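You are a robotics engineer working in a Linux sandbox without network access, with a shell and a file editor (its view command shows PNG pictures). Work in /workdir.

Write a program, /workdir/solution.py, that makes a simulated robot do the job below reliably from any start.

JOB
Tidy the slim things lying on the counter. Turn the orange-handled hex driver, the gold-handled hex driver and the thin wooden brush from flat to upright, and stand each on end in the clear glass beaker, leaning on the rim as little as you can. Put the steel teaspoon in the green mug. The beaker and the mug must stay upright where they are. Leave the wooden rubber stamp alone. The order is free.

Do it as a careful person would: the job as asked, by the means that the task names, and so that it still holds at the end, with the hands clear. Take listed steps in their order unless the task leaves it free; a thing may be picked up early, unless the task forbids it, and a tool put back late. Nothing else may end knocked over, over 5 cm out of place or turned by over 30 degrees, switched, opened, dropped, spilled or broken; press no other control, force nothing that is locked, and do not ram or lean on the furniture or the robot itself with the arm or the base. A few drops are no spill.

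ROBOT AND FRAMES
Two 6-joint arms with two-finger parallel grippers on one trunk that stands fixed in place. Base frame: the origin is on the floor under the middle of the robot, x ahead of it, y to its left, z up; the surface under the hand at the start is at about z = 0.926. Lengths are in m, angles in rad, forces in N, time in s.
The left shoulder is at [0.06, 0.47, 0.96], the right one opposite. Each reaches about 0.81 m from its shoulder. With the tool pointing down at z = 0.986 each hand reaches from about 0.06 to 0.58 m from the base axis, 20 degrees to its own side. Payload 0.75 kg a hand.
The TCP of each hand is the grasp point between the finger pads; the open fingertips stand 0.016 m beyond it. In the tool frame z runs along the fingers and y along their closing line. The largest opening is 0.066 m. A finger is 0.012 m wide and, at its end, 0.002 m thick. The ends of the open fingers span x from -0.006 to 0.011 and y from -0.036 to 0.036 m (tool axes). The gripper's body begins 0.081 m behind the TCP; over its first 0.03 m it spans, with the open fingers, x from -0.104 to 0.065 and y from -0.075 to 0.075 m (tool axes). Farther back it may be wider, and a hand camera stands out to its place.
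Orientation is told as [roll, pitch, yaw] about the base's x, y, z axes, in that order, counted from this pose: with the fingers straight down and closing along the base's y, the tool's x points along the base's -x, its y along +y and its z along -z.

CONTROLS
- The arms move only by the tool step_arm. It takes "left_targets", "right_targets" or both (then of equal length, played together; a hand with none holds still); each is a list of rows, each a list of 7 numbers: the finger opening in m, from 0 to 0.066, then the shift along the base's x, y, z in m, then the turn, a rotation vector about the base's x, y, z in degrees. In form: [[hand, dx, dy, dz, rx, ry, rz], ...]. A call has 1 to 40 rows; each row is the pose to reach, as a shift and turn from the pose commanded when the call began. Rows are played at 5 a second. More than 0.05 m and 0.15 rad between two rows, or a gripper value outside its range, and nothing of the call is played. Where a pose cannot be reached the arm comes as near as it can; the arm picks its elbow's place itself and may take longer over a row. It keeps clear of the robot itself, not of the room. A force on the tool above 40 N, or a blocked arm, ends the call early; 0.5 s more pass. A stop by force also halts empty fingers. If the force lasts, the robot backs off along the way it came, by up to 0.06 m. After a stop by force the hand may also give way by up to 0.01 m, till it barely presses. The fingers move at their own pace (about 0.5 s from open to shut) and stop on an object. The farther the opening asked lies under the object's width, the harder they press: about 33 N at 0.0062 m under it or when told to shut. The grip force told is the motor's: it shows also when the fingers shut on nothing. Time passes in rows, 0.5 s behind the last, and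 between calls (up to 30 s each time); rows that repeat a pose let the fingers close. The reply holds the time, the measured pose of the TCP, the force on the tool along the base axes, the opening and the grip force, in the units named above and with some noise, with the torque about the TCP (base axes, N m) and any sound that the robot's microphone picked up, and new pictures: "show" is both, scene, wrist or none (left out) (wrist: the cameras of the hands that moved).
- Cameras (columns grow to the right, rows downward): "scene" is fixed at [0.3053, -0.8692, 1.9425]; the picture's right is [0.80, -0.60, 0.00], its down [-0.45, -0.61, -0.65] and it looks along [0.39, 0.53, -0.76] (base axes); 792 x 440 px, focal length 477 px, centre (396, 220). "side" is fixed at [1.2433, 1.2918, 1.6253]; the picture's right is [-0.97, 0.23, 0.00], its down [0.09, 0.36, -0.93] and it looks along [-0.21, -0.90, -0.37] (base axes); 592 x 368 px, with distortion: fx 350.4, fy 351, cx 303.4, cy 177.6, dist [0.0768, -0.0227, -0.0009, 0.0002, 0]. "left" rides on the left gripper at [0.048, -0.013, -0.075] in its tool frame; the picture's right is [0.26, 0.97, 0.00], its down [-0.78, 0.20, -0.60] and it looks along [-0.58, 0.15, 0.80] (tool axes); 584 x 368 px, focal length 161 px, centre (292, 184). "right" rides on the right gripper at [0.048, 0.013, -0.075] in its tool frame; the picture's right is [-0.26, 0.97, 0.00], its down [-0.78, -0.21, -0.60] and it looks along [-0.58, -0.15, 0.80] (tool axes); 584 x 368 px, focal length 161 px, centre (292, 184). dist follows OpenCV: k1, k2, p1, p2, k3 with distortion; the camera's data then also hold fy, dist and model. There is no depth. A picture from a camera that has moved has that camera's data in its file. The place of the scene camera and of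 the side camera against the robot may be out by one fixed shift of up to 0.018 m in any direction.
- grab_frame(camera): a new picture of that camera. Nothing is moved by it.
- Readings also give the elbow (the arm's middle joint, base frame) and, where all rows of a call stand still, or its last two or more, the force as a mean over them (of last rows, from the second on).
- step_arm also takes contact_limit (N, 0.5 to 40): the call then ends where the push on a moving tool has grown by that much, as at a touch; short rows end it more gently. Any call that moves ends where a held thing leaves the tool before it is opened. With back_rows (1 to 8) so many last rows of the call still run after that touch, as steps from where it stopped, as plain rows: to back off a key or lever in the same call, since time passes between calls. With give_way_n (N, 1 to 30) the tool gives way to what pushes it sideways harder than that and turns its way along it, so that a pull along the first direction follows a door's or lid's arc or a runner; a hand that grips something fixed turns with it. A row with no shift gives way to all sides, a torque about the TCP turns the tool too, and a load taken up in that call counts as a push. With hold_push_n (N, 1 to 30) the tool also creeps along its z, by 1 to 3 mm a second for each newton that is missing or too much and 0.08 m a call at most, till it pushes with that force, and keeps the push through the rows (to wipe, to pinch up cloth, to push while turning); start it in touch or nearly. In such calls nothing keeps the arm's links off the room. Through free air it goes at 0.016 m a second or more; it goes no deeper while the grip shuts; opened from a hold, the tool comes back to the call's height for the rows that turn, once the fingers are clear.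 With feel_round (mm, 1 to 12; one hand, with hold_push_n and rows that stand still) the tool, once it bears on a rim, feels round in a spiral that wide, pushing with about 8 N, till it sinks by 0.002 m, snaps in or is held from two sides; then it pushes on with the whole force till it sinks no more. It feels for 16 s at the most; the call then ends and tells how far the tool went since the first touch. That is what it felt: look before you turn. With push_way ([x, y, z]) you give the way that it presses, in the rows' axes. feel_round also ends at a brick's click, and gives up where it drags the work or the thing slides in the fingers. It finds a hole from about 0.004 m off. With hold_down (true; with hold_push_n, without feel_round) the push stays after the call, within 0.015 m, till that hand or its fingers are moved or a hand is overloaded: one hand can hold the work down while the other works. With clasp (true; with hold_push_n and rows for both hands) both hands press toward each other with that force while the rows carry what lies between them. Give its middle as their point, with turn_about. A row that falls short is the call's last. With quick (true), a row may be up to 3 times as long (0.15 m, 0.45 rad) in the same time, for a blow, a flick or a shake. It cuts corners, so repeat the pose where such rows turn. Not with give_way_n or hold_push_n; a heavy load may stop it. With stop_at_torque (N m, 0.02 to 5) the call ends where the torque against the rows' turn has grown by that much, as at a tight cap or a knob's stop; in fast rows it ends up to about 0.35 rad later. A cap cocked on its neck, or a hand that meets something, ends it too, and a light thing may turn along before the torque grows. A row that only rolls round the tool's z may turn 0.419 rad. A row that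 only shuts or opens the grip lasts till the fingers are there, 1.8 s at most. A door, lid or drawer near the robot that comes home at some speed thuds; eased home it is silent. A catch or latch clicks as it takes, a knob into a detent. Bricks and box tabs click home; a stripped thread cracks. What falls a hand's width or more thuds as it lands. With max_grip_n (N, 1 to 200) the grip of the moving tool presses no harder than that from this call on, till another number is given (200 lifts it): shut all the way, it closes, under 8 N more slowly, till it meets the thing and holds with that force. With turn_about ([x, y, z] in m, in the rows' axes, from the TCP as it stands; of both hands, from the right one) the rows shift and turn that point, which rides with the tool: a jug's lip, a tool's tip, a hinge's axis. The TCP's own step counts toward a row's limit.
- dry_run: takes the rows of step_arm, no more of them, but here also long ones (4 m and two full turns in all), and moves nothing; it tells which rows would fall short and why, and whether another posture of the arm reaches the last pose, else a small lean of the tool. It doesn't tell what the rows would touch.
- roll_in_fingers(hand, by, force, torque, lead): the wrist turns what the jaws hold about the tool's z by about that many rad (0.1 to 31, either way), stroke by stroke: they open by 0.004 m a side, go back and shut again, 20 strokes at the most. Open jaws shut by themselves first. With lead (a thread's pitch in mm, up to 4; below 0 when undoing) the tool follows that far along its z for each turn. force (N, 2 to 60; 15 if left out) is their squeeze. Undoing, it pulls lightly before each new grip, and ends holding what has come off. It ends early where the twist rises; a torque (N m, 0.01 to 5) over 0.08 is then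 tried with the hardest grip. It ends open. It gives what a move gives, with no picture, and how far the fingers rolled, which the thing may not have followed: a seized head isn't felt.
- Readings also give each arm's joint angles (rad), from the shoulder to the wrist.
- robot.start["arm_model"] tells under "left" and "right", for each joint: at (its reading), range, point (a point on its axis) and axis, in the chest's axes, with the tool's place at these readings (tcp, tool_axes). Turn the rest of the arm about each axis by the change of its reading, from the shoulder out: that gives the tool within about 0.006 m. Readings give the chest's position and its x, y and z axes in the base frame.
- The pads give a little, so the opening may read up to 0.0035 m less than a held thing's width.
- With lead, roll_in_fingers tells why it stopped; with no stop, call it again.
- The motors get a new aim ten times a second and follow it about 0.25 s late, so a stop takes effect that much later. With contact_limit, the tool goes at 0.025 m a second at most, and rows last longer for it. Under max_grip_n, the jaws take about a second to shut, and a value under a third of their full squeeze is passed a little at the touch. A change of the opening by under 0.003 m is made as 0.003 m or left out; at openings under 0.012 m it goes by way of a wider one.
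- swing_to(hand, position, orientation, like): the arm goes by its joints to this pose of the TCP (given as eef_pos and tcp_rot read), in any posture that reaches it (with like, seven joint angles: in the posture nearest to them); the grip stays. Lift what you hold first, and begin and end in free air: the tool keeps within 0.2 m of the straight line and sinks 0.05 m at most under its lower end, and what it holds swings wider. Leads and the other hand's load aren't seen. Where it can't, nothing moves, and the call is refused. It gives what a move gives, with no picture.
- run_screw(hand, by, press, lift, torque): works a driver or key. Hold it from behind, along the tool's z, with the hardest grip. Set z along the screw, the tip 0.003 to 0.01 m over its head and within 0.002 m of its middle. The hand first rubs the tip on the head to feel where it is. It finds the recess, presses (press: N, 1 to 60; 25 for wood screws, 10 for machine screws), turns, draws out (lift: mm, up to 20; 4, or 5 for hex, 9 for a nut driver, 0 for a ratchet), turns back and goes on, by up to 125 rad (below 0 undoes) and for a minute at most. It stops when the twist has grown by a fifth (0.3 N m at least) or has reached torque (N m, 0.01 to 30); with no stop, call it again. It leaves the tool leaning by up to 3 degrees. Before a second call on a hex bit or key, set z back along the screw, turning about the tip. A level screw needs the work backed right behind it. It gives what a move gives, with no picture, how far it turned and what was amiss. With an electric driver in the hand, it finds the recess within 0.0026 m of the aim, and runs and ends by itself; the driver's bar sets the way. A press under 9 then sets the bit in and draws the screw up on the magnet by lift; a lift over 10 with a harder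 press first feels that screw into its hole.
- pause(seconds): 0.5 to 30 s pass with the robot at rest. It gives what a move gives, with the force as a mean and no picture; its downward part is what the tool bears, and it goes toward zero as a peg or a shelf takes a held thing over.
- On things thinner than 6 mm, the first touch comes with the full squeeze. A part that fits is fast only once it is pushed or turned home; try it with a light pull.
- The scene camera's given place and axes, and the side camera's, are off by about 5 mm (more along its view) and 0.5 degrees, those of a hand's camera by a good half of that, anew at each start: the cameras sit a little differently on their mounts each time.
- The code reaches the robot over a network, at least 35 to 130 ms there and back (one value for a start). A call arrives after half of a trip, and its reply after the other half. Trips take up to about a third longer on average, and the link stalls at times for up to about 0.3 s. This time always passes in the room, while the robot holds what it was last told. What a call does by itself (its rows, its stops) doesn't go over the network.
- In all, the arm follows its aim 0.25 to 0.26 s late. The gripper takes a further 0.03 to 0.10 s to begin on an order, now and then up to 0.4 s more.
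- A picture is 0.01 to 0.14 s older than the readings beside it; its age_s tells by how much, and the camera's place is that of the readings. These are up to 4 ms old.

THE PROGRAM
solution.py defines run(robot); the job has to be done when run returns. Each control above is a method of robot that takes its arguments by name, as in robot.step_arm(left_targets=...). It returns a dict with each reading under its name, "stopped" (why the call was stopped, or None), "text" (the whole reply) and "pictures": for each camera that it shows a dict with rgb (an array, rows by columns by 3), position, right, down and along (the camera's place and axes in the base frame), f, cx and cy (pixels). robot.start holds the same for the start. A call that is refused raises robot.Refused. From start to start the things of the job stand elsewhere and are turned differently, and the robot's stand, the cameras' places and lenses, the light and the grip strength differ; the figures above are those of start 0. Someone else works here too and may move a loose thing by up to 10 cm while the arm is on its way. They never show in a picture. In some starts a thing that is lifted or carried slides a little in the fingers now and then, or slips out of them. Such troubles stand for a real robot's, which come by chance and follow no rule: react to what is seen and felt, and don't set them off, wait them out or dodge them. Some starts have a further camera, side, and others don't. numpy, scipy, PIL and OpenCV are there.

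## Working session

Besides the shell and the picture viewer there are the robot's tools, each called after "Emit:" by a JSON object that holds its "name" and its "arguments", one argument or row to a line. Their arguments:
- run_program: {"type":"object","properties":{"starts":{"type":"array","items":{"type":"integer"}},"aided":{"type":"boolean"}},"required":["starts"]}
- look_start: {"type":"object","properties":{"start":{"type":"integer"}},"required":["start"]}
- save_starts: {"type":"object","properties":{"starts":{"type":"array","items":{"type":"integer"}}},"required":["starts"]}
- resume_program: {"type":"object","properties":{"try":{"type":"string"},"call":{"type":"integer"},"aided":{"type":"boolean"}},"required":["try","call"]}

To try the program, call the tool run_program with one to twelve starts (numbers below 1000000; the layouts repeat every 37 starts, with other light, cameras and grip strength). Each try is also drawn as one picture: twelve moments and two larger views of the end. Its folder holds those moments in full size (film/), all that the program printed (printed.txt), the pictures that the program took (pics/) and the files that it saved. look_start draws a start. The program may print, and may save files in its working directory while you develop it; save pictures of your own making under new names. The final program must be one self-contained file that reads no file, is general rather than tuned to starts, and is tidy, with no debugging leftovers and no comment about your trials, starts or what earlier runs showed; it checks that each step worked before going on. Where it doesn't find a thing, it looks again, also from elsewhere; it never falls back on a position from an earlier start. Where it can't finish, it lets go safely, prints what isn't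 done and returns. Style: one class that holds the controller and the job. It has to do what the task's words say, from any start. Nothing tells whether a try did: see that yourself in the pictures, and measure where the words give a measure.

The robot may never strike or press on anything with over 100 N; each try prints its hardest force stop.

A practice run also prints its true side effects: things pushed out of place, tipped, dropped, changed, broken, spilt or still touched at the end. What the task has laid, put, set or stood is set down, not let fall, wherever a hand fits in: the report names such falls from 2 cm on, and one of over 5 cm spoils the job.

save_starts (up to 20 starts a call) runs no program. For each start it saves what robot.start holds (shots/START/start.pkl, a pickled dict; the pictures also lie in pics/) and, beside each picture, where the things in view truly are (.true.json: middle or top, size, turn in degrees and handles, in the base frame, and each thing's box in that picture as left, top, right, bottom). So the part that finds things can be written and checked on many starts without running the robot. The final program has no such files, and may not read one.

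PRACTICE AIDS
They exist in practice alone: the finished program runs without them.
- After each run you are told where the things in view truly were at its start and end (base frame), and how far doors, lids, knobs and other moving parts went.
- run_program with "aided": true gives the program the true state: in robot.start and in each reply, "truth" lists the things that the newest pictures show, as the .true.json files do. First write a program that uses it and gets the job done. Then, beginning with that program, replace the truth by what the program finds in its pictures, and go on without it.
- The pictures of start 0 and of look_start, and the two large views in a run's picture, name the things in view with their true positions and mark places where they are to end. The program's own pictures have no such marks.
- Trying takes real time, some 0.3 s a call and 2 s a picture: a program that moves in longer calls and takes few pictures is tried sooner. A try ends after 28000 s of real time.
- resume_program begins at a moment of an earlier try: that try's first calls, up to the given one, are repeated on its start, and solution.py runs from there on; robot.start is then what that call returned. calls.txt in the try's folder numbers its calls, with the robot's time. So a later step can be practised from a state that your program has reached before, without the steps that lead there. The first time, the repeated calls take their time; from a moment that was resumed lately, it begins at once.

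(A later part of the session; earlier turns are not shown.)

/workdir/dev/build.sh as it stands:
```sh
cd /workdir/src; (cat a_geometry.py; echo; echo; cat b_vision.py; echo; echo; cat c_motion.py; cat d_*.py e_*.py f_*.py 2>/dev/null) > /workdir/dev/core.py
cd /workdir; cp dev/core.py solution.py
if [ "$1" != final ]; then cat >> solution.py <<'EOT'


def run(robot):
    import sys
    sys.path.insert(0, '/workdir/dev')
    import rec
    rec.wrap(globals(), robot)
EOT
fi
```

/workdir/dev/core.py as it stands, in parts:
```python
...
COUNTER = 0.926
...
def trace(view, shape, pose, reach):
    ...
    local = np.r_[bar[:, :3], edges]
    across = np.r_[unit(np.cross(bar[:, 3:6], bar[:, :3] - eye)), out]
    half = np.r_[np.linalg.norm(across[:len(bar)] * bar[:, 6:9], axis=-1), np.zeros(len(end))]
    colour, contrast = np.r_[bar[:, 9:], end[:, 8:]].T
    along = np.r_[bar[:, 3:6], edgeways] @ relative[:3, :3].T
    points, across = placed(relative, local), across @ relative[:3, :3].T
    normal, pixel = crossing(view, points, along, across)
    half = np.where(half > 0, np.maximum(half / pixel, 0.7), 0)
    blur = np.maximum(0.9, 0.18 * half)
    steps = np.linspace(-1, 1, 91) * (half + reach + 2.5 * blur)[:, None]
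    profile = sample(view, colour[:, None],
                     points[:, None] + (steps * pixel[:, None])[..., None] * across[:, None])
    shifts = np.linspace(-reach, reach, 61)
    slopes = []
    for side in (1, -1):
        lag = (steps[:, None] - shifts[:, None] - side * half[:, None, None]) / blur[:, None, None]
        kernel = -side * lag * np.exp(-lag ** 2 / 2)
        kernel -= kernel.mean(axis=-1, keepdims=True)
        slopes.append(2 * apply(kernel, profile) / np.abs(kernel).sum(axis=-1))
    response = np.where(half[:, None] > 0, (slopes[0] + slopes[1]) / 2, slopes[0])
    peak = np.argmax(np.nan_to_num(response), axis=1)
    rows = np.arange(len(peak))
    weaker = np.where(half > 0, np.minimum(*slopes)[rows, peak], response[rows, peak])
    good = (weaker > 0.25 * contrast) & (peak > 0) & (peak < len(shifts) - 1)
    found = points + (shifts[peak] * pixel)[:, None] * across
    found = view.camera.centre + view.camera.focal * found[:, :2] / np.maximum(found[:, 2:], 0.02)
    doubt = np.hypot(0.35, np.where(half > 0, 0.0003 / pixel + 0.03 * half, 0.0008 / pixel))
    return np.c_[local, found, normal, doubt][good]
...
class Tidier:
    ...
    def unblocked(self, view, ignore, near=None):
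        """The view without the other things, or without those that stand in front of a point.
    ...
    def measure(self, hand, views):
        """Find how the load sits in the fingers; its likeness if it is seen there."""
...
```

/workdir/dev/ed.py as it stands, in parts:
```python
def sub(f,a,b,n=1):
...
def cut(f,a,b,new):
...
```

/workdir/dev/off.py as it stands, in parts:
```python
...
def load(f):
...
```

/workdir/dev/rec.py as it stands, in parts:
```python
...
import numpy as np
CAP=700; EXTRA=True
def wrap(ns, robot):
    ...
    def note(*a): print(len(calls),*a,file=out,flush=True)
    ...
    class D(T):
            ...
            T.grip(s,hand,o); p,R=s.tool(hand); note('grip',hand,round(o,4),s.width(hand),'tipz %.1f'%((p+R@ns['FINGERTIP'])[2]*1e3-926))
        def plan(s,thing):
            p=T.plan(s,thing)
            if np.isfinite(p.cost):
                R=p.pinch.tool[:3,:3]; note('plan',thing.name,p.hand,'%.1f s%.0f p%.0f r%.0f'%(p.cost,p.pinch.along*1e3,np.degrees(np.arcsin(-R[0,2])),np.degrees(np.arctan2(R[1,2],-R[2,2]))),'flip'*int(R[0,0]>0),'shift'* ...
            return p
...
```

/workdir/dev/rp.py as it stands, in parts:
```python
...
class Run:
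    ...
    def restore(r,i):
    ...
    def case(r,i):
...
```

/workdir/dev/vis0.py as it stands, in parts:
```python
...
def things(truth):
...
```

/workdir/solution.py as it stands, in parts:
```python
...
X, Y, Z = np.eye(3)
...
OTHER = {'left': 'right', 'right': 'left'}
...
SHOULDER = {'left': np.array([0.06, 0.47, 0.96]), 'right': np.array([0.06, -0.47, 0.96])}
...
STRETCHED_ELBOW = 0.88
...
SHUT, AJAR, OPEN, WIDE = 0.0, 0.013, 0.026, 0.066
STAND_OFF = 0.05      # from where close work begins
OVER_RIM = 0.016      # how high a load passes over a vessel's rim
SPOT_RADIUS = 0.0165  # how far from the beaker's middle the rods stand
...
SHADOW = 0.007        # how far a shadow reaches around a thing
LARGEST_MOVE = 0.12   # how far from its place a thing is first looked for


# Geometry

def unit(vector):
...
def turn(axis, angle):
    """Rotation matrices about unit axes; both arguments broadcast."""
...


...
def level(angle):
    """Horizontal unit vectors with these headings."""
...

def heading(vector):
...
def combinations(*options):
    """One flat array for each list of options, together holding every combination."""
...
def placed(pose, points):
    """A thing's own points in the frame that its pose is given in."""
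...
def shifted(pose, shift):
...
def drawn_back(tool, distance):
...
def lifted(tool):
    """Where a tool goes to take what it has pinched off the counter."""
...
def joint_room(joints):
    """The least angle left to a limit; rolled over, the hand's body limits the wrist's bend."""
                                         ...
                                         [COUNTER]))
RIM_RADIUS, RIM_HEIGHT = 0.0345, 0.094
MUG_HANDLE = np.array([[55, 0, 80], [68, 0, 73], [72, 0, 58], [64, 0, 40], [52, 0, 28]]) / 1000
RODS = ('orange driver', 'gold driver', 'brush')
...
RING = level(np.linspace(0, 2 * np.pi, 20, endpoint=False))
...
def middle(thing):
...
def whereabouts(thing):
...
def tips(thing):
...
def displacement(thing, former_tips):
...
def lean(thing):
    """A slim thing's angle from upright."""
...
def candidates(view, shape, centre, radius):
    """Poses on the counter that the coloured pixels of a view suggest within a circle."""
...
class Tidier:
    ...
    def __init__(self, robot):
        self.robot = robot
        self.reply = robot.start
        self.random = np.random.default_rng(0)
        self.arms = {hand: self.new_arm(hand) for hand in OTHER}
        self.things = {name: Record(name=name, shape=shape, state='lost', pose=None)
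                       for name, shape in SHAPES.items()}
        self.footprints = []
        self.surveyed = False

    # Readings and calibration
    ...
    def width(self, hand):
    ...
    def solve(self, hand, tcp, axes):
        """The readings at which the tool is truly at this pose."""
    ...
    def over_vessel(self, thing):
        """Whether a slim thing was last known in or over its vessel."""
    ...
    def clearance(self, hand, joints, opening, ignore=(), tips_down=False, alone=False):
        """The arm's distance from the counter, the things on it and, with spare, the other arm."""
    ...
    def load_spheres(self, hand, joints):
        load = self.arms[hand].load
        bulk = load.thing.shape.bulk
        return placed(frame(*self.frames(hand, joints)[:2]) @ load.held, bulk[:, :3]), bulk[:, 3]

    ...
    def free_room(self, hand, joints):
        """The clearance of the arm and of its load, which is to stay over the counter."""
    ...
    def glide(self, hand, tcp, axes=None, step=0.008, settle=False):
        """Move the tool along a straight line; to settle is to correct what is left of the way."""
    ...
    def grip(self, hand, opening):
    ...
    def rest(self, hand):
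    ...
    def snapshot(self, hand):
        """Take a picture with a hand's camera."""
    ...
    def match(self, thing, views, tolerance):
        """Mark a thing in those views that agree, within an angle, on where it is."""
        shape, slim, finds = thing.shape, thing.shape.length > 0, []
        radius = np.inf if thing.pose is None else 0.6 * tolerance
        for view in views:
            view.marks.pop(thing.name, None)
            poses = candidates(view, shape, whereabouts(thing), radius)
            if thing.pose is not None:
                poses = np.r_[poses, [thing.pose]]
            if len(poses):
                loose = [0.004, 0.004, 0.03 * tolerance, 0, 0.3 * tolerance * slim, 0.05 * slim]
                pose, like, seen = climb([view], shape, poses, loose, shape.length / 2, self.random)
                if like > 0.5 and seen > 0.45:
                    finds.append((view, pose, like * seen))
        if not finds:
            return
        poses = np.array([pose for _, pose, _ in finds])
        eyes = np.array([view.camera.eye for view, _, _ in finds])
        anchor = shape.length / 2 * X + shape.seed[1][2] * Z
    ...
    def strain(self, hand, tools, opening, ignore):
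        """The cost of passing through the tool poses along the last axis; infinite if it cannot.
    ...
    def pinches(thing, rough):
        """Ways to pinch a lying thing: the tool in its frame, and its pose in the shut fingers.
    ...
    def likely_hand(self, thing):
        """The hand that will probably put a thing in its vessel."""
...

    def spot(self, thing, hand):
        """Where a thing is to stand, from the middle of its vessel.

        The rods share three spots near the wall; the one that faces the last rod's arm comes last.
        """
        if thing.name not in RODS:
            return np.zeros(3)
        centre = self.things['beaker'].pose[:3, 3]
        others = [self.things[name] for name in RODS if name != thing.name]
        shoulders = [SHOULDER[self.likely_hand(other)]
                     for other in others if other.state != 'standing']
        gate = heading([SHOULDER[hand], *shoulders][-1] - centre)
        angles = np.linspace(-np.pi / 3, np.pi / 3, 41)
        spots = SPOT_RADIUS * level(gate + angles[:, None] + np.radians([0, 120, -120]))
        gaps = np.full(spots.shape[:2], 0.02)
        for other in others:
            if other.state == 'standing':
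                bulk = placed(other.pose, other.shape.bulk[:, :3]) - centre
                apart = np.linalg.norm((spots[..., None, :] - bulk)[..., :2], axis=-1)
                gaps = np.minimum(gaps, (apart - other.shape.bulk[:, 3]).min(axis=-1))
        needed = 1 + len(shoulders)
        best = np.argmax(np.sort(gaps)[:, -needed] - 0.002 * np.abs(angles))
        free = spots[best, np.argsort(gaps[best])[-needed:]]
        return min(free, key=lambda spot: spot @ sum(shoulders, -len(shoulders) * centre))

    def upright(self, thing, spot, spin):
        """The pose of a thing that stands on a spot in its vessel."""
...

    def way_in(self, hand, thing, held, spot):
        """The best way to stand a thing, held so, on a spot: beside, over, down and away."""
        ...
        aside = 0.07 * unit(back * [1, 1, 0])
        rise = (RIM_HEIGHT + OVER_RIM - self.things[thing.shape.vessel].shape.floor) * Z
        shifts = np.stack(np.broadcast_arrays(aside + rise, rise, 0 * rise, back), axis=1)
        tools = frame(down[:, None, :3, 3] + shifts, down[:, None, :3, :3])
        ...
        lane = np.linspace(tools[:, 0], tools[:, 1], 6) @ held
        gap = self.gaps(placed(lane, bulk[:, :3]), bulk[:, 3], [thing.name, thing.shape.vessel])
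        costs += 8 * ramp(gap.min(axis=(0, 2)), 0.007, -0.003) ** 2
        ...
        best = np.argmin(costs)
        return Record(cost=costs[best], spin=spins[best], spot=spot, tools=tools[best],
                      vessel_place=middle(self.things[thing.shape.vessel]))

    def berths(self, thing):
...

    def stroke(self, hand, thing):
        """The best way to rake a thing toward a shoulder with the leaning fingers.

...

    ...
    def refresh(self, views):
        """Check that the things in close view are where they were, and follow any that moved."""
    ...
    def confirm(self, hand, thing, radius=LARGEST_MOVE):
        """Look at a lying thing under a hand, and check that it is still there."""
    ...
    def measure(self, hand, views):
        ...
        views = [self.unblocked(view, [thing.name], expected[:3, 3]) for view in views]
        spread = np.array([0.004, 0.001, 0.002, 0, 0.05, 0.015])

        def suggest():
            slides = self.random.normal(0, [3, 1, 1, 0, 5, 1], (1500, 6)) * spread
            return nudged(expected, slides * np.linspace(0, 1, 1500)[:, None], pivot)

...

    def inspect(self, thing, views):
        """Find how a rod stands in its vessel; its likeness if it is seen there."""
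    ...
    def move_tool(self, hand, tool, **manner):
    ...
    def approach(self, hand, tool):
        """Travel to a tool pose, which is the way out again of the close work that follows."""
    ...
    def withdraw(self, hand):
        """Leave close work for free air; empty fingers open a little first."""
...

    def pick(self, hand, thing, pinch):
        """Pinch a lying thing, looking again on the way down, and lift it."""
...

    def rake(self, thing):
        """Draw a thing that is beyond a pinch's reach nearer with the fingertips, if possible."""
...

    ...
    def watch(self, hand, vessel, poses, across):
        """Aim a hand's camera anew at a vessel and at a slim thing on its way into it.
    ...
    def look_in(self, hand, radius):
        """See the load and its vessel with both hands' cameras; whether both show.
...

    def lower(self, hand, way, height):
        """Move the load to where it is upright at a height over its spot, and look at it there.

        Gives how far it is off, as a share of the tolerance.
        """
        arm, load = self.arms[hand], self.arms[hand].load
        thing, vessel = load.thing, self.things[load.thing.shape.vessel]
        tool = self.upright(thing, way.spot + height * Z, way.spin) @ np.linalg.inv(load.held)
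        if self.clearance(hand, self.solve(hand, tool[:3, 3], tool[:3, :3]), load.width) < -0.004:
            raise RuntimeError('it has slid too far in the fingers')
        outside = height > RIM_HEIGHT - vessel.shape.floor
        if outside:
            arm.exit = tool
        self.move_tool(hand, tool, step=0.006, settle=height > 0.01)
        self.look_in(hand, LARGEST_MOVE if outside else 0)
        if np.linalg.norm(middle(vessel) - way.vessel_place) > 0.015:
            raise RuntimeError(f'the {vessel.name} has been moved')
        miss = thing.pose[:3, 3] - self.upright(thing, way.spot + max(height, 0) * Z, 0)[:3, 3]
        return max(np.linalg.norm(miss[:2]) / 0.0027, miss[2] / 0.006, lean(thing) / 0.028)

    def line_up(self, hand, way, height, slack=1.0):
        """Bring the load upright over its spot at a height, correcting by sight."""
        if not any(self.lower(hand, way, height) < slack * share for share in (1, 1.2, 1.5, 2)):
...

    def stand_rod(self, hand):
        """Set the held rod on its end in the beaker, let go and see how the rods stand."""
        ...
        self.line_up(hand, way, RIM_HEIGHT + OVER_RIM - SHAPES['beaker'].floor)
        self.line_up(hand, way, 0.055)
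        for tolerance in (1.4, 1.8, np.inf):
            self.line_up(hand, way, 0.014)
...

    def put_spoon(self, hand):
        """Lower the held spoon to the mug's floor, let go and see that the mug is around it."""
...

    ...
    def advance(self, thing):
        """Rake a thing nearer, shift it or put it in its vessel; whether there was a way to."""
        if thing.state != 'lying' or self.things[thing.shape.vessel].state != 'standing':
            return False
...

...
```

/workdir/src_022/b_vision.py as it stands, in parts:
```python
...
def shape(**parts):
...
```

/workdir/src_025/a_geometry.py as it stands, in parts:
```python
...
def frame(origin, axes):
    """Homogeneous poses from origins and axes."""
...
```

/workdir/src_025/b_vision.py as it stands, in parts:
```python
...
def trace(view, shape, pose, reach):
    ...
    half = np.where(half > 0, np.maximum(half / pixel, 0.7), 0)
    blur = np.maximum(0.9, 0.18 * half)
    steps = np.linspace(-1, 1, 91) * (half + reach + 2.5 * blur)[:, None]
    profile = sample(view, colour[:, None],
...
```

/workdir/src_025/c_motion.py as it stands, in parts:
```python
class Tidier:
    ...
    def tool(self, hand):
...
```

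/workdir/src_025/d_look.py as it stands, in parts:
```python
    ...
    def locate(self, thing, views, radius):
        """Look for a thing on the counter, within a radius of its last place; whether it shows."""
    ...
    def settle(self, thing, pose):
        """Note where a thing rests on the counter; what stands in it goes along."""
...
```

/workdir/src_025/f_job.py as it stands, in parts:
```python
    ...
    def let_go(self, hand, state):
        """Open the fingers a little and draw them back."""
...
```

```bash
cd /workdir/dev; export OMP_NUM_THREADS=1; python - <<'E'
import glob,pickle
for d in sorted(glob.glob('/workdir/runs/*')):
    try:
        D=pickle.load(open(d+'/log.pkl','rb'))
        if 'truth' in D['start']: print(d[14:],end=' ')
    except: continue
E
echo; ls; cat off.py | head -60; df -h /workdir | tail -1; cat ed.py
```

```text
011_start0 011_start22 011_start8 012_start1 012_start10 012_start11 012_start14 012_start18 012_start20 012_start26 012_start28 012_start3 012_start31 012_start33 012_start5 013_start0 014_start0 014_start6 018_start0 018_start6 
__pycache__
a.png
b.png
build.sh
col.py
core.py
core0.py
core_020.py
ed.py
errfit.py
exp1.py
fit_005_start0.pkl
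fit_005_start10.pkl
force.pkl
force.py
force2.py
fr.py
fric.py
g.py
g2.py
g3.py
kin.py
lst.py
lst2.py
m0.png
m12.png
m24.png
m36.png
mock.py
mont.py
mot.py
off.py
ov.py
probe.py
rec.py
rp.py
survey_solution.py
t1.py
t10.py
t11.py
t12.py
t13.py
t14.py
t15.py
t16.py
t17.py
t18.py
t19.py
t2.py
t20.py
t21.py
t22.py
t23.py
t24.py
t25.py
t26.py
t27.py
t28.py
t3.py
t4.py
t5.py
t6.py
t7.py
t8.out
t8.py
t8_old.out
t9.py
vis0.py
import sys,pickle,glob,time; sys.path.insert(0,'/workdir/dev')
from core import *
class Fake:
    def __init__(s,D): s.start=D['start']; s.cur=None
    def grab_frame(s,camera): return dict(pictures={camera:s.cur['pic']})
def load(f):
    D=pickle.load(open(f,'rb')); r=Fake(D); s=Tidier(r); V=[]
    for l in D['log']:
        r.cur=l; s.reply=l['reply']; v=s.snapshot(l['hand']); v.rgb=l['pic']['rgb']; v.tag=l['tag']; v.width=s.width(l['hand']); V.append(v)
    return s,V,truths(D['truth'])
def truths(T):
    out={}
    for t in T:
        C=np.array(t['centre']); y=np.radians(t['yaw']); n=t['name']
        if n=='hex driver': out['d%d'%sum(k[0]=='d' for k in out)]=np.r_[(C-0.0825*level(y+np.pi/2))[:2],y+np.pi/2]
        if n=='lacquer brush': out['brush']=np.r_[(C-0.0795*level(y))[:2],y]
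        if n=='teaspoon': out['spoon']=np.r_[(C+0.07*level(y))[:2],y+np.pi]
        if n=='lab beaker': out['beaker']=np.r_[(C+0.002*level(y))[:2],y]
        if n=='mug': out['mug']=np.r_[(C-0.019*level(y))[:2],y]
        if 'stamp' in n: out['stamp']=np.r_[C[:2],y]
    return out
def err(name,pose,T):
    p=np.r_[pose[:2,3],heading(pose[:3,0])]; ks=[k for k in T if k==name or ('driver' in name and k[0]=='d')]
    if not ks: return np.full(3,np.nan)
    e=min((p-T[k] for k in ks),key=lambda e:np.hypot(*e[:2])); e[2]=(e[2]+np.pi)%(2*np.pi)-np.pi
    if name=='beaker': e[2]=0
    if name=='stamp': e[2]=(e[2]+np.pi/2)%np.pi-np.pi/2
    return e*[1000,1000,57.3]
def draw(v,items,marks=(),scale=2):
    im=cv2.resize((255*(v.rgb[...,::-1]/255.)**0.75).astype(np.uint8),None,fx=scale,fy=scale,interpolation=cv2.INTER_CUBIC)
    P=lambda u:tuple(np.int32((u+0.5)*scale*16))
    for name,pose,txt in items:
        sh=SHAPES[name]; pts=np.r_[sh.bars[:,:3],sh.spots[sh.spots[:,4]>0,:3],sh.ends[:,:3]]; u,d=project(v.camera,placed(pose,pts))
        for p in u[d>0.02]: cv2.circle(im,P(p),20,(255,0,0),-1,cv2.LINE_AA,4)
        if d[0]>0.02 and txt: cv2.putText(im,txt,tuple(np.int32(np.clip(u[0]*scale,0,2000))+[5,12]),0,0.45,(0,255,255),1)
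    for m in marks:
        for r in m:
            t=np.array([-r[6],r[5]])*1.5; cv2.line(im,P(r[3:5]-t),P(r[3:5]+t),(0,255,0),1,cv2.LINE_AA,4)
    return im
def sheet(ims,out,cols=3):
    while len(ims)%cols: ims.append(np.zeros_like(ims[0]))
    cv2.imwrite(out,np.vstack([np.hstack(ims[i:i+cols]) for i in range(0,len(ims),cols)]))
/dev/vda        252G  7.6G   74G  10% /
def sub(f,a,b,n=1):
    s=open(f).read(); assert a in s,(f,a); open(f,'w').write(s.replace(a,b) if n==0 else s.replace(a,b,n))
def cut(f,a,b,new):
    s=open(f).read(); i=s.index(a); j=s.index(b,i) if b else len(s); open(f,'w').write(s[:i]+new+s[j:])
A,B,C,D,E,F=['/workdir/src/'+x for x in('a_geometry.py','b_vision.py','c_motion.py','d_look.py','e_plan.py','f_job.py')]
```

```bash
cd /workdir/dev; export OMP_NUM_THREADS=1; cat > t29.py <<'E'
"replay measure chains with variants of trace"
from rp import *
import core,inspect as I
src=I.getsource(core.trace)
old="response = np.where(half[:, None] > 0, (slopes[0] + slopes[1]) / 2, slopes[0])"
assert old in src
def var(*subs):
    s=src
    for a,b in subs: assert a in s,a; s=s.replace(a,b)
    ns=dict(vars(core)); exec(s,ns); return ns['trace']
geo=(old,"response = np.where(half[:, None] > 0, np.sqrt(slopes[0].clip(0) * slopes[1].clip(0)), slopes[0])")
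VAR=dict(old=var(),geo=var(geo),geo_b=var(geo,("np.maximum(0.9, 0.18 * half)","np.maximum(0.9, np.maximum(0.18 * half, np.minimum(0.3 * half, 1.4)))")),
  mean_b=var(("np.maximum(0.9, 0.18 * half)","np.maximum(0.9, np.maximum(0.18 * half, np.minimum(0.3 * half, 1.4)))")))
R=[]
for d in sorted(sum([glob.glob('/workdir/runs/%s*'%a) for a in sys.argv[2:]],[])):
    r=Run(d[14:]); held={}; last=None; chain=0
    for i,e in enumerate(r.log):
        if e['kind']!='measure' or e['name']=='spoon': continue
        h=[h for h,a in e['arms'].items() if a['load']][0]; key=(e['name'],e['arms'][h]['load']['origin'].tobytes())
        s,V=r.case(i); L=s.arms[h].load; row=dict(run=d[14:],i=i,name=e['name'])
        if key!=last: held={k:L.held.copy() for k in VAR}; last=key; chain+=1
        row['chain']=(d[14:],chain); row['z']=e['things'][e['name']][1][2,3]-COUNTER
        for k,f in VAR.items():
            core.trace=f; L.held=held[k].copy(); s.random=np.random.default_rng(0); like=s.measure(h,V); held[k]=L.held.copy()
            v=s.unblocked(V[0],[e['name']],L.thing.pose[:3,3]); m=f(v,L.thing.shape,L.thing.pose,2.5)
            row[k]=(like,((m[:,0]>0.005)&(m[:,0]<0.08)).sum(),np.degrees(np.arcsin(-L.held[2,0])),*(L.held[:3,3]*1e3))
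        R.append(row)
pickle.dump(R,open(sys.argv[1],'wb'))
E
python t29.py m1.pkl 025 023_start6 & python t29.py m2.pkl 024 023_start7 023_start9; wait
cat > t30.py <<'E'
import pickle,numpy as np,sys
R=sum([pickle.load(open(f,'rb')) for f in sys.argv[1:]],[])
ks=[k for k in R[0] if k not in('run','i','name','chain','z')]
for name in ('orange driver','gold driver','brush'):
  for zone,(lo,hi) in dict(over=(0.09,1),mid=(0.04,0.09),low=(-1,0.04)).items():
    print(name,zone)
    for k in ks:
        I=[i for i,r in enumerate(R) if r['name']==name and lo<r['z']<=hi]
        n=np.array([R[i][k][1] for i in I]); like=np.array([R[i][k][0] for i in I])
        J=[i for i in I if i and R[i-1]['chain']==R[i]['chain']]
        d=np.array([np.subtract(R[i][k][2:],R[i-1][k][2:]) for i in J]); f=np.linalg.norm(d[:,1:],axis=1)
        print('   %-7s n %d marks %.1f few(<3) %d like %.3f zero %d | dpitch med %.2f p90 %.2f | dfoot med %.1f p90 %.1f max %.1f'%(k,len(I),n.mean(),(n<3).sum(),like.mean(),(like==0).sum(),np.median(abs(d[:,0])),np.percentile(abs(d[:,0]),90),np.median(f),np.percentile(f,90),f.max()))
E
python t30.py m1.pkl m2.pkl
```

```text
Traceback (most recent call last):
  File "/workdir/dev/t29.py", line 24, in <module>
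    core.trace=f; L.held=held[k].copy(); s.random=np.random.default_rng(0); like=s.measure(h,V); held[k]=L.held.copy()
                                                                                 ~~~~~~~~~^^^^^
  File "/workdir/dev/core.py", line 1508, in measure
    thing, expected, pivot = load.thing, tool @ load.held, load.pinch.along
                                                           ^^^^^^^^^^
AttributeError: 'types.SimpleNamespace' object has no attribute 'pinch'
Traceback (most recent call last):
  File "/workdir/dev/t29.py", line 24, in <module>
    core.trace=f; L.held=held[k].copy(); s.random=np.random.default_rng(0); like=s.measure(h,V); held[k]=L.held.copy()
                                                                                 ~~~~~~~~~^^^^^
  File "/workdir/dev/core.py", line 1508, in measure
    thing, expected, pivot = load.thing, tool @ load.held, load.pinch.along
                                                           ^^^^^^^^^^
AttributeError: 'types.SimpleNamespace' object has no attribute 'pinch'
Traceback (most recent call last):
  File "/workdir/dev/t30.py", line 2, in <module>
    R=sum([pickle.load(open(f,'rb')) for f in sys.argv[1:]],[])
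                       ~~~~^^^^^^^^
FileNotFoundError: [Errno 2] No such file or directory: 'm1.pkl'
```

```bash
cd /workdir/dev; export OMP_NUM_THREADS=1; python - <<'E'
from rp import *
r=Run('023_start62'); print([e['arms'][h]['load'] for e in r.log for h in e['arms'] if e['arms'][h]['load']][0].keys())
E
sed -i "s/        if key!=last: held/        if not hasattr(L,'pinch'): L.pinch=Record(along=getattr(L,'along',0.122))\n        if key!=last: held/" t29.py
time (python t29.py m1.pkl 025 023_start6 & python t29.py m2.pkl 024 023_start7 023_start9 020_start5; wait); python t30.py m1.pkl m2.pkl
```

```text
dict_keys(['name', 'origin', 'held', 'roll', 'along', 'width'])
orange driver over
   old     n 110 marks 4.9 few(<3) 29 like 0.906 zero 0 | dpitch med 0.37 p90 1.29 | dfoot med 1.6 p90 4.3 max 6.7
   geo     n 110 marks 6.9 few(<3) 0 like 0.910 zero 0 | dpitch med 0.20 p90 0.61 | dfoot med 1.3 p90 2.3 max 5.7
   geo_b   n 110 marks 6.9 few(<3) 0 like 0.910 zero 0 | dpitch med 0.18 p90 0.66 | dfoot med 1.3 p90 2.3 max 5.7
   mean_b  n 110 marks 6.0 few(<3) 11 like 0.906 zero 0 | dpitch med 0.28 p90 0.99 | dfoot med 1.5 p90 3.2 max 6.8
orange driver mid
   old     n 67 marks 4.4 few(<3) 21 like 0.818 zero 0 | dpitch med 0.31 p90 1.78 | dfoot med 1.6 p90 4.6 max 7.0
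   geo     n 67 marks 6.6 few(<3) 0 like 0.822 zero 0 | dpitch med 0.18 p90 1.14 | dfoot med 1.6 p90 4.4 max 8.7
   geo_b   n 67 marks 6.7 few(<3) 0 like 0.823 zero 0 | dpitch med 0.17 p90 0.72 | dfoot med 1.4 p90 3.6 max 8.8
   mean_b  n 67 marks 5.4 few(<3) 11 like 0.823 zero 0 | dpitch med 0.24 p90 1.95 | dfoot med 1.6 p90 5.1 max 8.5
orange driver low
   old     n 114 marks 2.4 few(<3) 61 like 0.697 zero 0 | dpitch med 0.37 p90 1.48 | dfoot med 1.7 p90 4.3 max 20.9
   geo     n 114 marks 3.9 few(<3) 29 like 0.706 zero 0 | dpitch med 0.24 p90 0.96 | dfoot med 1.4 p90 3.0 max 13.0
   geo_b   n 114 marks 4.7 few(<3) 10 like 0.706 zero 0 | dpitch med 0.27 p90 0.71 | dfoot med 1.4 p90 2.7 max 21.5
   mean_b  n 114 marks 3.3 few(<3) 45 like 0.701 zero 0 | dpitch med 0.33 p90 1.63 | dfoot med 1.6 p90 4.5 max 25.1
gold driver over
   old     n 118 marks 4.9 few(<3) 31 like 0.880 zero 0 | dpitch med 0.39 p90 1.59 | dfoot med 2.1 p90 4.3 max 7.2
   geo     n 118 marks 6.5 few(<3) 2 like 0.887 zero 0 | dpitch med 0.24 p90 0.77 | dfoot med 1.5 p90 2.9 max 6.6
   geo_b   n 118 marks 6.5 few(<3) 3 like 0.886 zero 0 | dpitch med 0.25 p90 0.73 | dfoot med 1.5 p90 2.8 max 6.7
   mean_b  n 118 marks 5.8 few(<3) 14 like 0.883 zero 0 | dpitch med 0.33 p90 1.31 | dfoot med 1.7 p90 3.6 max 5.9
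gold driver mid
   old     n 66 marks 3.0 few(<3) 31 like 0.803 zero 0 | dpitch med 0.52 p90 2.82 | dfoot med 2.1 p90 6.9 max 31.8
   geo     n 66 marks 4.2 few(<3) 21 like 0.820 zero 0 | dpitch med 0.23 p90 1.52 | dfoot med 1.8 p90 5.4 max 31.9
   geo_b   n 66 marks 4.4 few(<3) 19 like 0.819 zero 0 | dpitch med 0.30 p90 1.84 | dfoot med 1.9 p90 5.0 max 31.9
   mean_b  n 66 marks 3.6 few(<3) 22 like 0.809 zero 0 | dpitch med 0.36 p90 2.00 | dfoot med 1.6 p90 4.9 max 31.8
gold driver low
   old     n 139 marks 1.5 few(<3) 105 like 0.760 zero 0 | dpitch med 0.49 p90 2.10 | dfoot med 1.8 p90 4.4 max 25.5
   geo     n 139 marks 2.6 few(<3) 79 like 0.760 zero 0 | dpitch med 0.45 p90 1.51 | dfoot med 1.7 p90 3.9 max 27.6
   geo_b   n 139 marks 2.7 few(<3) 84 like 0.759 zero 0 | dpitch med 0.38 p90 1.56 | dfoot med 1.5 p90 4.0 max 27.5
   mean_b  n 139 marks 1.7 few(<3) 104 like 0.759 zero 0 | dpitch med 0.53 p90 1.64 | dfoot med 1.7 p90 4.0 max 22.4
brush over
   old     n 100 marks 5.1 few(<3) 15 like 0.962 zero 0 | dpitch med 0.23 p90 0.63 | dfoot med 1.2 p90 2.3 max 4.7
   geo     n 100 marks 5.7 few(<3) 5 like 0.964 zero 0 | dpitch med 0.20 p90 0.42 | dfoot med 1.1 p90 2.1 max 3.5
   geo_b   n 100 marks 5.6 few(<3) 5 like 0.963 zero 0 | dpitch med 0.19 p90 0.45 | dfoot med 1.1 p90 2.1 max 3.5
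   mean_b  n 100 marks 5.2 few(<3) 12 like 0.961 zero 0 | dpitch med 0.24 p90 0.63 | dfoot med 1.3 p90 2.3 max 4.7
brush mid
   old     n 58 marks 4.2 few(<3) 12 like 0.944 zero 0 | dpitch med 0.39 p90 0.78 | dfoot med 1.5 p90 2.7 max 6.5
   geo     n 58 marks 4.5 few(<3) 7 like 0.949 zero 0 | dpitch med 0.24 p90 0.46 | dfoot med 1.5 p90 2.8 max 6.3
   geo_b   n 58 marks 4.2 few(<3) 11 like 0.949 zero 0 | dpitch med 0.20 p90 0.49 | dfoot med 1.5 p90 2.8 max 6.3
   mean_b  n 58 marks 4.1 few(<3) 12 like 0.944 zero 0 | dpitch med 0.31 p90 0.85 | dfoot med 1.5 p90 2.9 max 6.5
brush low
   old     n 123 marks 1.9 few(<3) 87 like 0.795 zero 2 | dpitch med 0.55 p90 1.67 | dfoot med 2.1 p90 4.7 max 11.4
   geo     n 123 marks 2.0 few(<3) 84 like 0.816 zero 0 | dpitch med 0.50 p90 1.78 | dfoot med 2.1 p90 5.1 max 10.7
   geo_b   n 123 marks 1.9 few(<3) 89 like 0.817 zero 0 | dpitch med 0.57 p90 1.81 | dfoot med 2.3 p90 5.3 max 10.6
   mean_b  n 123 marks 1.8 few(<3) 87 like 0.807 zero 1 | dpitch med 0.60 p90 1.86 | dfoot med 2.2 p90 5.3 max 12.4
real	3m52.356s
user	6m59.557s
sys	0m4.343s
```

```bash
cd /workdir; PYTHONPATH=dev python - <<'E'
from ed import *
sub(B,"    blur = np.maximum(0.9, 0.18 * half)\n","    blur = np.maximum(np.clip(0.3 * half, 0.9, 1.4), 0.18 * half)\n")
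sub(B,"""    response = np.where(half[:, None] > 0, (slopes[0] + slopes[1]) / 2, slopes[0])
""","""    response = np.where(half[:, None] > 0, np.sqrt(np.clip(slopes, 0, None).prod(axis=0)), slopes[0])
""")
sub('dev/rec.py','EXTRA=True','EXTRA=False')
E
sh dev/build.sh; cd dev; export OMP_NUM_THREADS=1; cat > t31.py <<'E'
"beaker re-location with the load below the rim"
from rp import *
import collections
C=collections.Counter()
for d in sorted(sum([glob.glob('/workdir/runs/%s*'%a) for a in sys.argv[1:]],[])):
    r=Run(d[14:])
    for i,e in enumerate(r.log):
        if e['kind']!='locate' or e['name']!='beaker' or len(e['views'])!=2 or not any(a['load'] for a in e['arms'].values()): continue
        s,V=r.case(i); h=V[1].hand; L=s.arms[h].load; z=(frame(*s.tool(h))@L.held)[2,3]-COUNTER
        zone='over' if z>0.09 else 'mid' if z>0.04 else 'low'
        b=s.things['beaker']; p0=b.pose.copy(); out=[]
        for rad in (0,0.01):
            s.settle(b,p0.copy()); how=next((k for k,some in (('both',V),('one',V[:1])) if s.locate(b,some,rad)),'none'); out.append((how,((b.pose-p0)[:2,3]*1e3).round(1)))
            C[zone,rad,how]+=1
        if np.linalg.norm(out[0][1]-out[1][1])>3 or np.linalg.norm(out[0][1])>4: print(d[14:],i,zone,out,flush=True)
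print(sorted(C.items()))
E
(python t31.py 025 023_start6 > o1.txt & python t31.py 024 023_start7 023_start9 020_start5 > o2.txt; wait); cat o1.txt o2.txt
```

```text
023_start62 65 mid [('one', array([ 0.1, -1. ])), ('both', array([3.3, 3.6]))]
023_start68 52 low [('one', array([-0.5, -0.5])), ('both', array([ 2. , -2.5]))]
023_start68 118 over [('one', array([-3.,  3.])), ('one', array([-3.,  3.]))]
023_start69 43 mid [('none', array([0., 0.])), ('one', array([-58. , -17.5]))]
023_start69 55 over [('none', array([0., 0.])), ('both', array([57.1, 16.7]))]
025_start87 106 mid [('one', array([5.6, 0.7])), ('one', array([5.6, 0.7]))]
025_start87 141 over [('both', array([-4.9, -2.9])), ('both', array([-4.9, -2.9]))]
025_start88 73 over [('both', array([-0.8,  4.1])), ('both', array([-0.8,  4.1]))]
025_start89 96 mid [('none', array([0., 0.])), ('one', array([-9.5, 22.6]))]
025_start89 101 mid [('none', array([0., 0.])), ('one', array([-8.9, 23.5]))]
025_start89 106 low [('none', array([0., 0.])), ('one', array([-7. , 24.7]))]
025_start89 111 low [('none', array([0., 0.])), ('one', array([-6.5, 25.2]))]
025_start89 128 over [('none', array([0., 0.])), ('one', array([-8.6, 22.9]))]
[(('low', 0, 'both'), 132), (('low', 0, 'none'), 6), (('low', 0, 'one'), 43), (('low', 0.01, 'both'), 133), (('low', 0.01, 'none'), 4), (('low', 0.01, 'one'), 44), (('mid', 0, 'both'), 71), (('mid', 0, 'none'), 5), (('mid', 0, 'one'), 14), (('mid', 0.01, 'both'), 72), (('mid', 0.01, 'none'), 2), (('mid', 0.01, 'one'), 16), (('over', 0, 'both'), 135), (('over', 0, 'none'), 4), (('over', 0, 'one'), 11), (('over', 0.01, 'both'), 136), (('over', 0.01, 'none'), 2), (('over', 0.01, 'one'), 12)]
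020_start58 37 over [('both', array([ 2.5, -3.2])), ('both', array([ 2.5, -3.2]))]
020_start58 86 over [('both', array([-2.8,  2.9])), ('both', array([-2.8,  2.9]))]
024_start68 145 over [('one', array([-3.2,  4.8])), ('one', array([-3.2,  4.8]))]
024_start68 165 mid [('both', array([ 4.1, -6.3])), ('both', array([ 4.1, -6.3]))]
024_start74 128 mid [('both', array([ 4.1, -2.5])), ('both', array([ 4.1, -2.5]))]
[(('low', 0, 'both'), 136), (('low', 0, 'none'), 2), (('low', 0, 'one'), 57), (('low', 0.01, 'both'), 136), (('low', 0.01, 'none'), 2), (('low', 0.01, 'one'), 57), (('mid', 0, 'both'), 89), (('mid', 0, 'none'), 2), (('mid', 0, 'one'), 10), (('mid', 0.01, 'both'), 89), (('mid', 0.01, 'none'), 2), (('mid', 0.01, 'one'), 10), (('over', 0, 'both'), 154), (('over', 0, 'one'), 24), (('over', 0.01, 'both'), 154), (('over', 0.01, 'one'), 24)]
```

```bash
cd /workdir; PYTHONPATH=dev python - <<'E'
from ed import *
sub(B,"""    response = np.where(half[:, None] > 0, np.sqrt(np.clip(slopes, 0, None).prod(axis=0)), slopes[0])
""","""    both = np.sqrt(np.clip(slopes, 0, None).prod(axis=0))
    response = np.where(half[:, None] > 0, both, slopes[0])
""")
sub(A,"""LARGEST_MOVE = 0.12   # how far from its place a thing is first looked for
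""","""LARGEST_MOVE = 0.12   # how far from its place a thing is first looked for
NUDGE = 0.035         # how far a vessel is looked for while a load is in it
SAFE_X = 0.40         # from where on a falling thing does not bounce off the counter's front
LEANING = 0.17        # the lean from which a rod is stood anew
""")
sub(B,"RIM_RADIUS, RIM_HEIGHT = 0.0345, 0.094\n","RIM_RADIUS, RIM_HEIGHT, BORE_RADIUS = 0.0345, 0.094, 0.032\n")
sub(D,"""                poses = candidates(view, shape, whereabouts(thing), radius)
                if len(poses):
                    order""","""                poses = candidates(view, shape, whereabouts(thing), radius)
                moves = placed(poses, shape.length / 2 * X[None])[:, 0] - whereabouts(thing)
                poses = poses[np.linalg.norm(moves[:, :2], axis=1) < radius]
                if len(poses):
                    order""")
# spots and entry
cut(E,"    def spot(self, thing, hand):","    def upright(",'''    def room_in_beaker(self, rod, spots):
        """How far spots, counted from the beaker's middle, are from the other rods in it."""
        room = np.full(spots.shape[:-1], 0.0215)
        for other in map(self.things.get, RODS):
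            if other is not rod and other.state == 'standing':
                bulk = placed(other.pose, other.shape.bulk[:, :3]) - middle(self.things['beaker'])
                apart = np.linalg.norm((spots[..., None, :] - bulk)[..., :2], axis=-1)
                room = np.minimum(room, (apart - other.shape.bulk[:, 3]).min(axis=-1))
        return room

    def spot(self, thing, hand):
        """Where a thing is to stand, from the middle of its vessel.

        The rods share three spots near the wall; the one that faces the last rod's arm comes last.
        """
        if thing.name not in RODS:
            return np.zeros(3)
        centre = middle(self.things['beaker'])
        shoulders = [SHOULDER[self.likely_hand(other)] for other in map(self.things.get, RODS)
                     if other is not thing and other.state != 'standing']
        gate = heading([SHOULDER[hand], *shoulders][-1] - centre)
        angles = np.linspace(-np.pi / 3, np.pi / 3, 41)
        spots = SPOT_RADIUS * level(gate + angles[:, None] + np.radians([0, 120, -120]))
        room, needed = self.room_in_beaker(thing, spots).clip(None, 0.02), 1 + len(shoulders)
        best = np.argmax(np.sort(room)[:, -needed] - 0.002 * np.abs(angles))
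        free = spots[best, np.argsort(room[best])[-needed:]]
        return min(free, key=lambda spot: spot @ sum(shoulders, -len(shoulders) * centre))

    def entry(self, thing, spot):
        """Where a thing passes its vessel's rim: near its spot, with the most room around it."""
        if thing.name not in RODS:
            return spot
        distance, index = combinations(np.linspace(0, 0.014, 15), range(len(RING)))
        points = spot + distance[:, None] * RING[index]
        room = np.minimum(self.room_in_beaker(thing, points),
                          BORE_RADIUS - np.linalg.norm(points, axis=1))
        return points[np.argmax(room - 0.1 * distance)]

''')
sub(E,"""        rise = (RIM_HEIGHT + OVER_RIM - self.things[thing.shape.vessel].shape.floor) * Z
""","""        vessel, entry = self.things[thing.shape.vessel], self.entry(thing, spot)
        rise = entry - spot + (RIM_HEIGHT + OVER_RIM - vessel.shape.floor) * Z
""")
sub(E,"bulk[:, 3], [thing.name, thing.shape.vessel])","bulk[:, 3], [thing.name, vessel.name])")
sub(E,"""        return Record(cost=costs[best], spin=spins[best], spot=spot, tools=tools[best],
                      vessel_place=middle(self.things[thing.shape.vessel]))
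""","""        return Record(cost=costs[best], spin=spins[best], spot=spot, entry=entry,
                      tools=tools[best], vessel_place=middle(vessel))
""")
sub(E,"    def stroke(self, hand, thing):",'''    def plan_lift(self, rod):
        """The cheapest hand and pinch to lift a leaning rod straight out of the beaker.

        Its tool poses have the fingers around the rod, before that, and with the rod lifted.
        """
        best = Record(cost=np.inf)
        spins = frame(np.zeros(3), turn(X, np.linspace(0, 2 * np.pi, 48, endpoint=False)))
        for hand in OTHER:
            for pinch in self.pinches(rod, False):
                if pinch.roll == 0 and pinch.cost < best.cost:
                    around = drawn_back(rod.pose @ spins @ pinch.tool, -0.002)
                    tools = np.stack([around, drawn_back(around, STAND_OFF),
                                      shifted(around, (RIM_HEIGHT + 2 * OVER_RIM) * Z)], axis=1)
                    costs = pinch.cost + self.strain(hand, tools, OPEN, [rod.name])
                    costs += self.way_in(hand, rod, pinch.held, self.spot(rod, hand)).cost
                    if costs.min() < best.cost:
                        best = Record(cost=costs.min(), hand=hand, pinch=pinch,
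                                      tools=tools[np.argmin(costs)])
        return best

    def stroke(self, hand, thing):''')
# handling
sub(C,"state='lost', pose=None)","state='lost', pose=None, origin=None)")
sub(C,"        self.footprints = []\n","        self.footprints = []\n        self.lifts_left = 4\n")
sub(F,"""        spread = np.array([0.004, 0.001, 0.002, 0, 0.05, 0.015])

        def suggest():
            slides = self.random.normal(0, [3, 1, 1, 0, 5, 1], (1500, 6)) * spread
""","""        inside = self.over_vessel(thing) and expected[2, 3] < COUNTER + RIM_HEIGHT / 2
        spread = np.array([0.004, 0.001, 0.002, 0, 0.015 if inside else 0.05, 0.015])

        def suggest():
            slides = self.random.normal(0, [0.012, 0.001, 0.002, 0, 0.25, 0.015], (1500, 6))
""")
cut(F,"    def pick(self, hand, thing, pinch):","    def rake(",'''    def take(self, hand, thing, pinch, way_out):
        """Shut the fingers on a thing, check that they have it, and lift it."""
        arm = self.arms[hand]
        self.grip(hand, SHUT)
        if not pinch.width / 4 < self.width(hand) < pinch.width + 0.004:
            raise RuntimeError('the fingers missed it')
        arm.load = Record(thing=thing, pinch=pinch, held=pinch.held, width=self.width(hand))
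        thing.state, arm.exit = 'held', way_out
        self.withdraw(hand)

    def pick(self, hand, thing, pinch):
        """Pinch a lying thing, looking again on the way down, and lift it."""
        self.grip(hand, max(pinch.opening, OPEN))
        self.approach(hand, drawn_back(thing.pose @ pinch.tool, STAND_OFF))
        self.refresh(self.confirm(hand, thing))
        self.move_tool(hand, drawn_back(thing.pose @ pinch.tool, 0.02), settle=True)
        self.confirm(hand, thing, 0)
        tool, thing.origin = thing.pose @ pinch.tool, thing.pose
        self.grip(hand, pinch.opening)
        self.move_tool(hand, drawn_back(tool, 0.004), settle=True)
        self.glide(hand, tool[:3, 3] - 0.003 * Z, tool[:3, :3], step=0.003, settle=True)
        self.take(hand, thing, pinch, lifted(tool))
        self.leave_edge(hand)

    def leave_edge(self, hand):
        """Bring a load away from the counter's edge before it is raised, as far as there is room."""
        tcp, axes = self.tool(hand)
        lack = SAFE_X - self.load_spheres(hand, self.joints(hand))[0][:, 0].min()
        ways = tcp + np.linspace(0, max(lack, 0) * (X + np.outer([0, -0.5, 0.5, -1, 1], Y)), 9)
        joints = self.solve(hand, ways, axes)
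        gap, room = self.free_room(hand, joints), joint_room(joints)
        free = ((gap > min(gap[0, 0] - 0.003, 0.02)) & (room > min(room[0, 0] - 0.01, 0.05))
                & (joints[..., 2] > min(joints[0, 0, 2] - 0.01, STRETCHED_ELBOW)))
        steps = np.cumprod(free, axis=0).sum(axis=0) - 1
        if lack * steps.max() / 8 > 0.01:
            self.glide(hand, ways[steps.max(), np.argmax(steps)], step=0.015)

''')
sub(F,"""        load = self.arms[hand].load
        thing, berths = load.thing, np.r_[self.berths(load.thing), [load.origin]]
""","""        load = self.arms[hand].load
        thing, berths = load.thing, np.r_[self.berths(load.thing), [load.thing.origin]]
""")
cut(F,"    def lower(self, hand, way, height):","    def line_up(",'''    def lower(self, hand, way, height):
        """Move the load to where it is upright at a height on its way in, and look at it there.

        Gives how far it is off, as a share of the tolerance.
        """
        arm, load = self.arms[hand], self.arms[hand].load
        thing, vessel = load.thing, self.things[load.thing.shape.vessel]
        spot = way.entry if height > 0.06 else way.spot
        tool = self.upright(thing, spot + height * Z, way.spin) @ np.linalg.inv(load.held)
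        if self.clearance(hand, self.solve(hand, tool[:3, 3], tool[:3, :3]), load.width) < -0.004:
            raise RuntimeError('it has slid too far in the fingers')
        outside = height > RIM_HEIGHT - vessel.shape.floor
        if outside:
            arm.exit = tool
        self.move_tool(hand, tool, step=0.006, settle=height > 0.01)
        self.look_in(hand, LARGEST_MOVE if outside else NUDGE)
        if np.linalg.norm(middle(vessel) - way.vessel_place) > 0.015:
            raise RuntimeError(f'the {vessel.name} has been moved')
        miss = thing.pose[:3, 3] - self.upright(thing, spot + max(height, 0) * Z, 0)[:3, 3]
        return max(np.linalg.norm(miss[:2]) / 0.0027, miss[2] / 0.006, lean(thing) / 0.028)

''')
sub(F,'"""Bring the load upright over its spot at a height, correcting by sight."""','"""Bring the load upright to a height on its way in, correcting by sight."""')
sub(F,"        self.line_up(hand, way, 0.055)\n","        self.lower(hand, way, 0.07)\n        self.line_up(hand, way, 0.052)\n")
sub(F,"    def put_spoon(self, hand):",'''    def straighten(self, rod):
        """Lift a rod that has come to lean out of the beaker and stand it anew, if possible."""
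        plan = self.plan_lift(rod)
        if plan.cost == np.inf:
            return False
        hand, (around, before, above), planned = plan.hand, plan.tools, tips(rod)
        self.rest(OTHER[hand])
        self.grip(hand, OPEN)
        self.approach(hand, before)
        self.arms[hand].booked = list(self.solve(hand, plan.tools[::-1, :3, 3], around[:3, :3]))
        self.watch(OTHER[hand], self.things['beaker'], rod.pose[None], around[:3, 1])
        self.arms[hand].booked = []
        for distance in (0.025, 0):
            views = [self.snapshot(OTHER[hand]), self.snapshot(hand)]
            if not self.inspect(rod, views) or displacement(rod, planned) > 0.015:
                raise RuntimeError('it does not lean as it seemed to')
            share = plan.pinch.along / rod.shape.length
            miss = np.array([1 - share, share]) @ (tips(rod) - planned)
            self.move_tool(hand, drawn_back(shifted(around, miss), distance), settle=True)
        self.take(hand, rod, plan.pinch, shifted(above, miss))
        self.stand_rod(hand)
        return True

    def put_spoon(self, hand):''')
sub(F,'''        """Rake a thing nearer, shift it or put it in its vessel; whether there was a way to."""
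''','''        """Do the next step for a thing, or first for a rod that leans; whether there was one."""
        for rod in map(self.things.get, RODS):
            if rod.state == 'standing' and lean(rod) > LEANING and self.lifts_left:
                self.lifts_left -= 1
                if self.straighten(rod):
                    return True
''')
E
sh dev/build.sh; awk 'length>100{print FILENAME": "FNR}' src/*.py; python -c "import ast;ast.parse(open('/workdir/solution.py').read())"
```

```text
src/f_job.py: 152
```

```bash
cd /workdir; PYTHONPATH=dev python - <<'E'
from ed import *
sub(F,'"""Bring a load away from the counter\'s edge before it is raised, as far as there is room."""','"""Bring a load away from the counter\'s edge before it is raised, as far as it can go."""')
sub('dev/rec.py',"CAP=700; EXTRA=False","CAP=700; EXTRA=False; SAB=True")
sub('dev/rec.py',"        def plan(s,thing):","""        def let_go(s,hand,state):
            L=s.arms[hand].load; k=int(robot.start['pictures']['left']['rgb'].sum())
            if SAB and state=='standing' and L.thing.name==ns['RODS'][k%3] and not hasattr(s,'sab'):
                s.sab=True; tool=ns['frame'](*s.tool(hand)); foot=(tool@L.held)[:3,3]; Z=ns['Z']
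                way=ns['level'](ns['heading'](s.things['beaker'].pose[:3,3]-foot)+np.random.default_rng(k).uniform(-0.5,0.5))
                R=ns['turn'](np.cross(Z,way),0.24); note('SABOTAGE',L.thing.name)
                s.glide(hand,foot+R@(tool[:3,3]-foot)+0.001*Z,R@tool[:3,:3],step=0.004)
            T.let_go(s,hand,state)
        def plan_lift(s,rod):
            p=T.plan_lift(s,rod); note('plan_lift',rod.name,np.degrees(ns['lean'](rod)).round(1),p.cost,*([p.hand,p.pinch.along] if np.isfinite(p.cost) else [])); print(len(calls),'lift',rod.name,np.degrees(ns['lean'](rod)).round(1),round(p.cost,1)); return p
        def plan(s,thing):""")
E
sh dev/build.sh; cd dev; export OMP_NUM_THREADS=1; python - <<'E'
from rp import *
r=Run('025_start87'); s=r.restore(127)
for t in s.things.values(): t.origin=None
t0=time.time(); p=s.plan_lift(s.things['orange driver']); print(time.time()-t0,p.cost,p.hand,p.pinch.along,p.tools[:,:3,3],p.tools[0,:3,:3])
s=r.restore(95)
for n in RODS[1:]:
    sp=s.spot(s.things[n],'left'); print(n,sp*1e3,s.entry(s.things[n],sp)*1e3)
r=Run('025_start92'); s=r.restore(121); th=s.things['spoon']; p=s.plan(th); s.reply=r.calls[207][2]; th.state='held'
s.arms['right'].load=Record(thing=th,pinch=p.pinch,held=p.pinch.held,width=0.006)
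s.glide=lambda h,t,**k: print('glide',s.tool(h)[0],t)
s.leave_edge('right')
E
```

```text
0.4868466854095459 1.1861654086115747 left 0.122 [[0.59262874 0.05417021 1.04136386]
 [0.57430701 0.10059871 1.04431488]
 [0.59262874 0.05417021 1.16736386]] [[ 0.38286678  0.84802048  0.36643457]
 [ 0.20829324  0.30719965 -0.92857003]
 [-0.90001498  0.43184446 -0.0590204 ]]
gold driver [16.47660088  0.87842099  0.        ] [12.43151591  3.81734725  0.        ]
brush [16.47660088  0.87842099  0.        ] [12.43151591  3.81734725  0.        ]
glide [ 0.3250982  -0.30925204  0.98594259] [ 0.42820962 -0.30925204  0.98594259]
```

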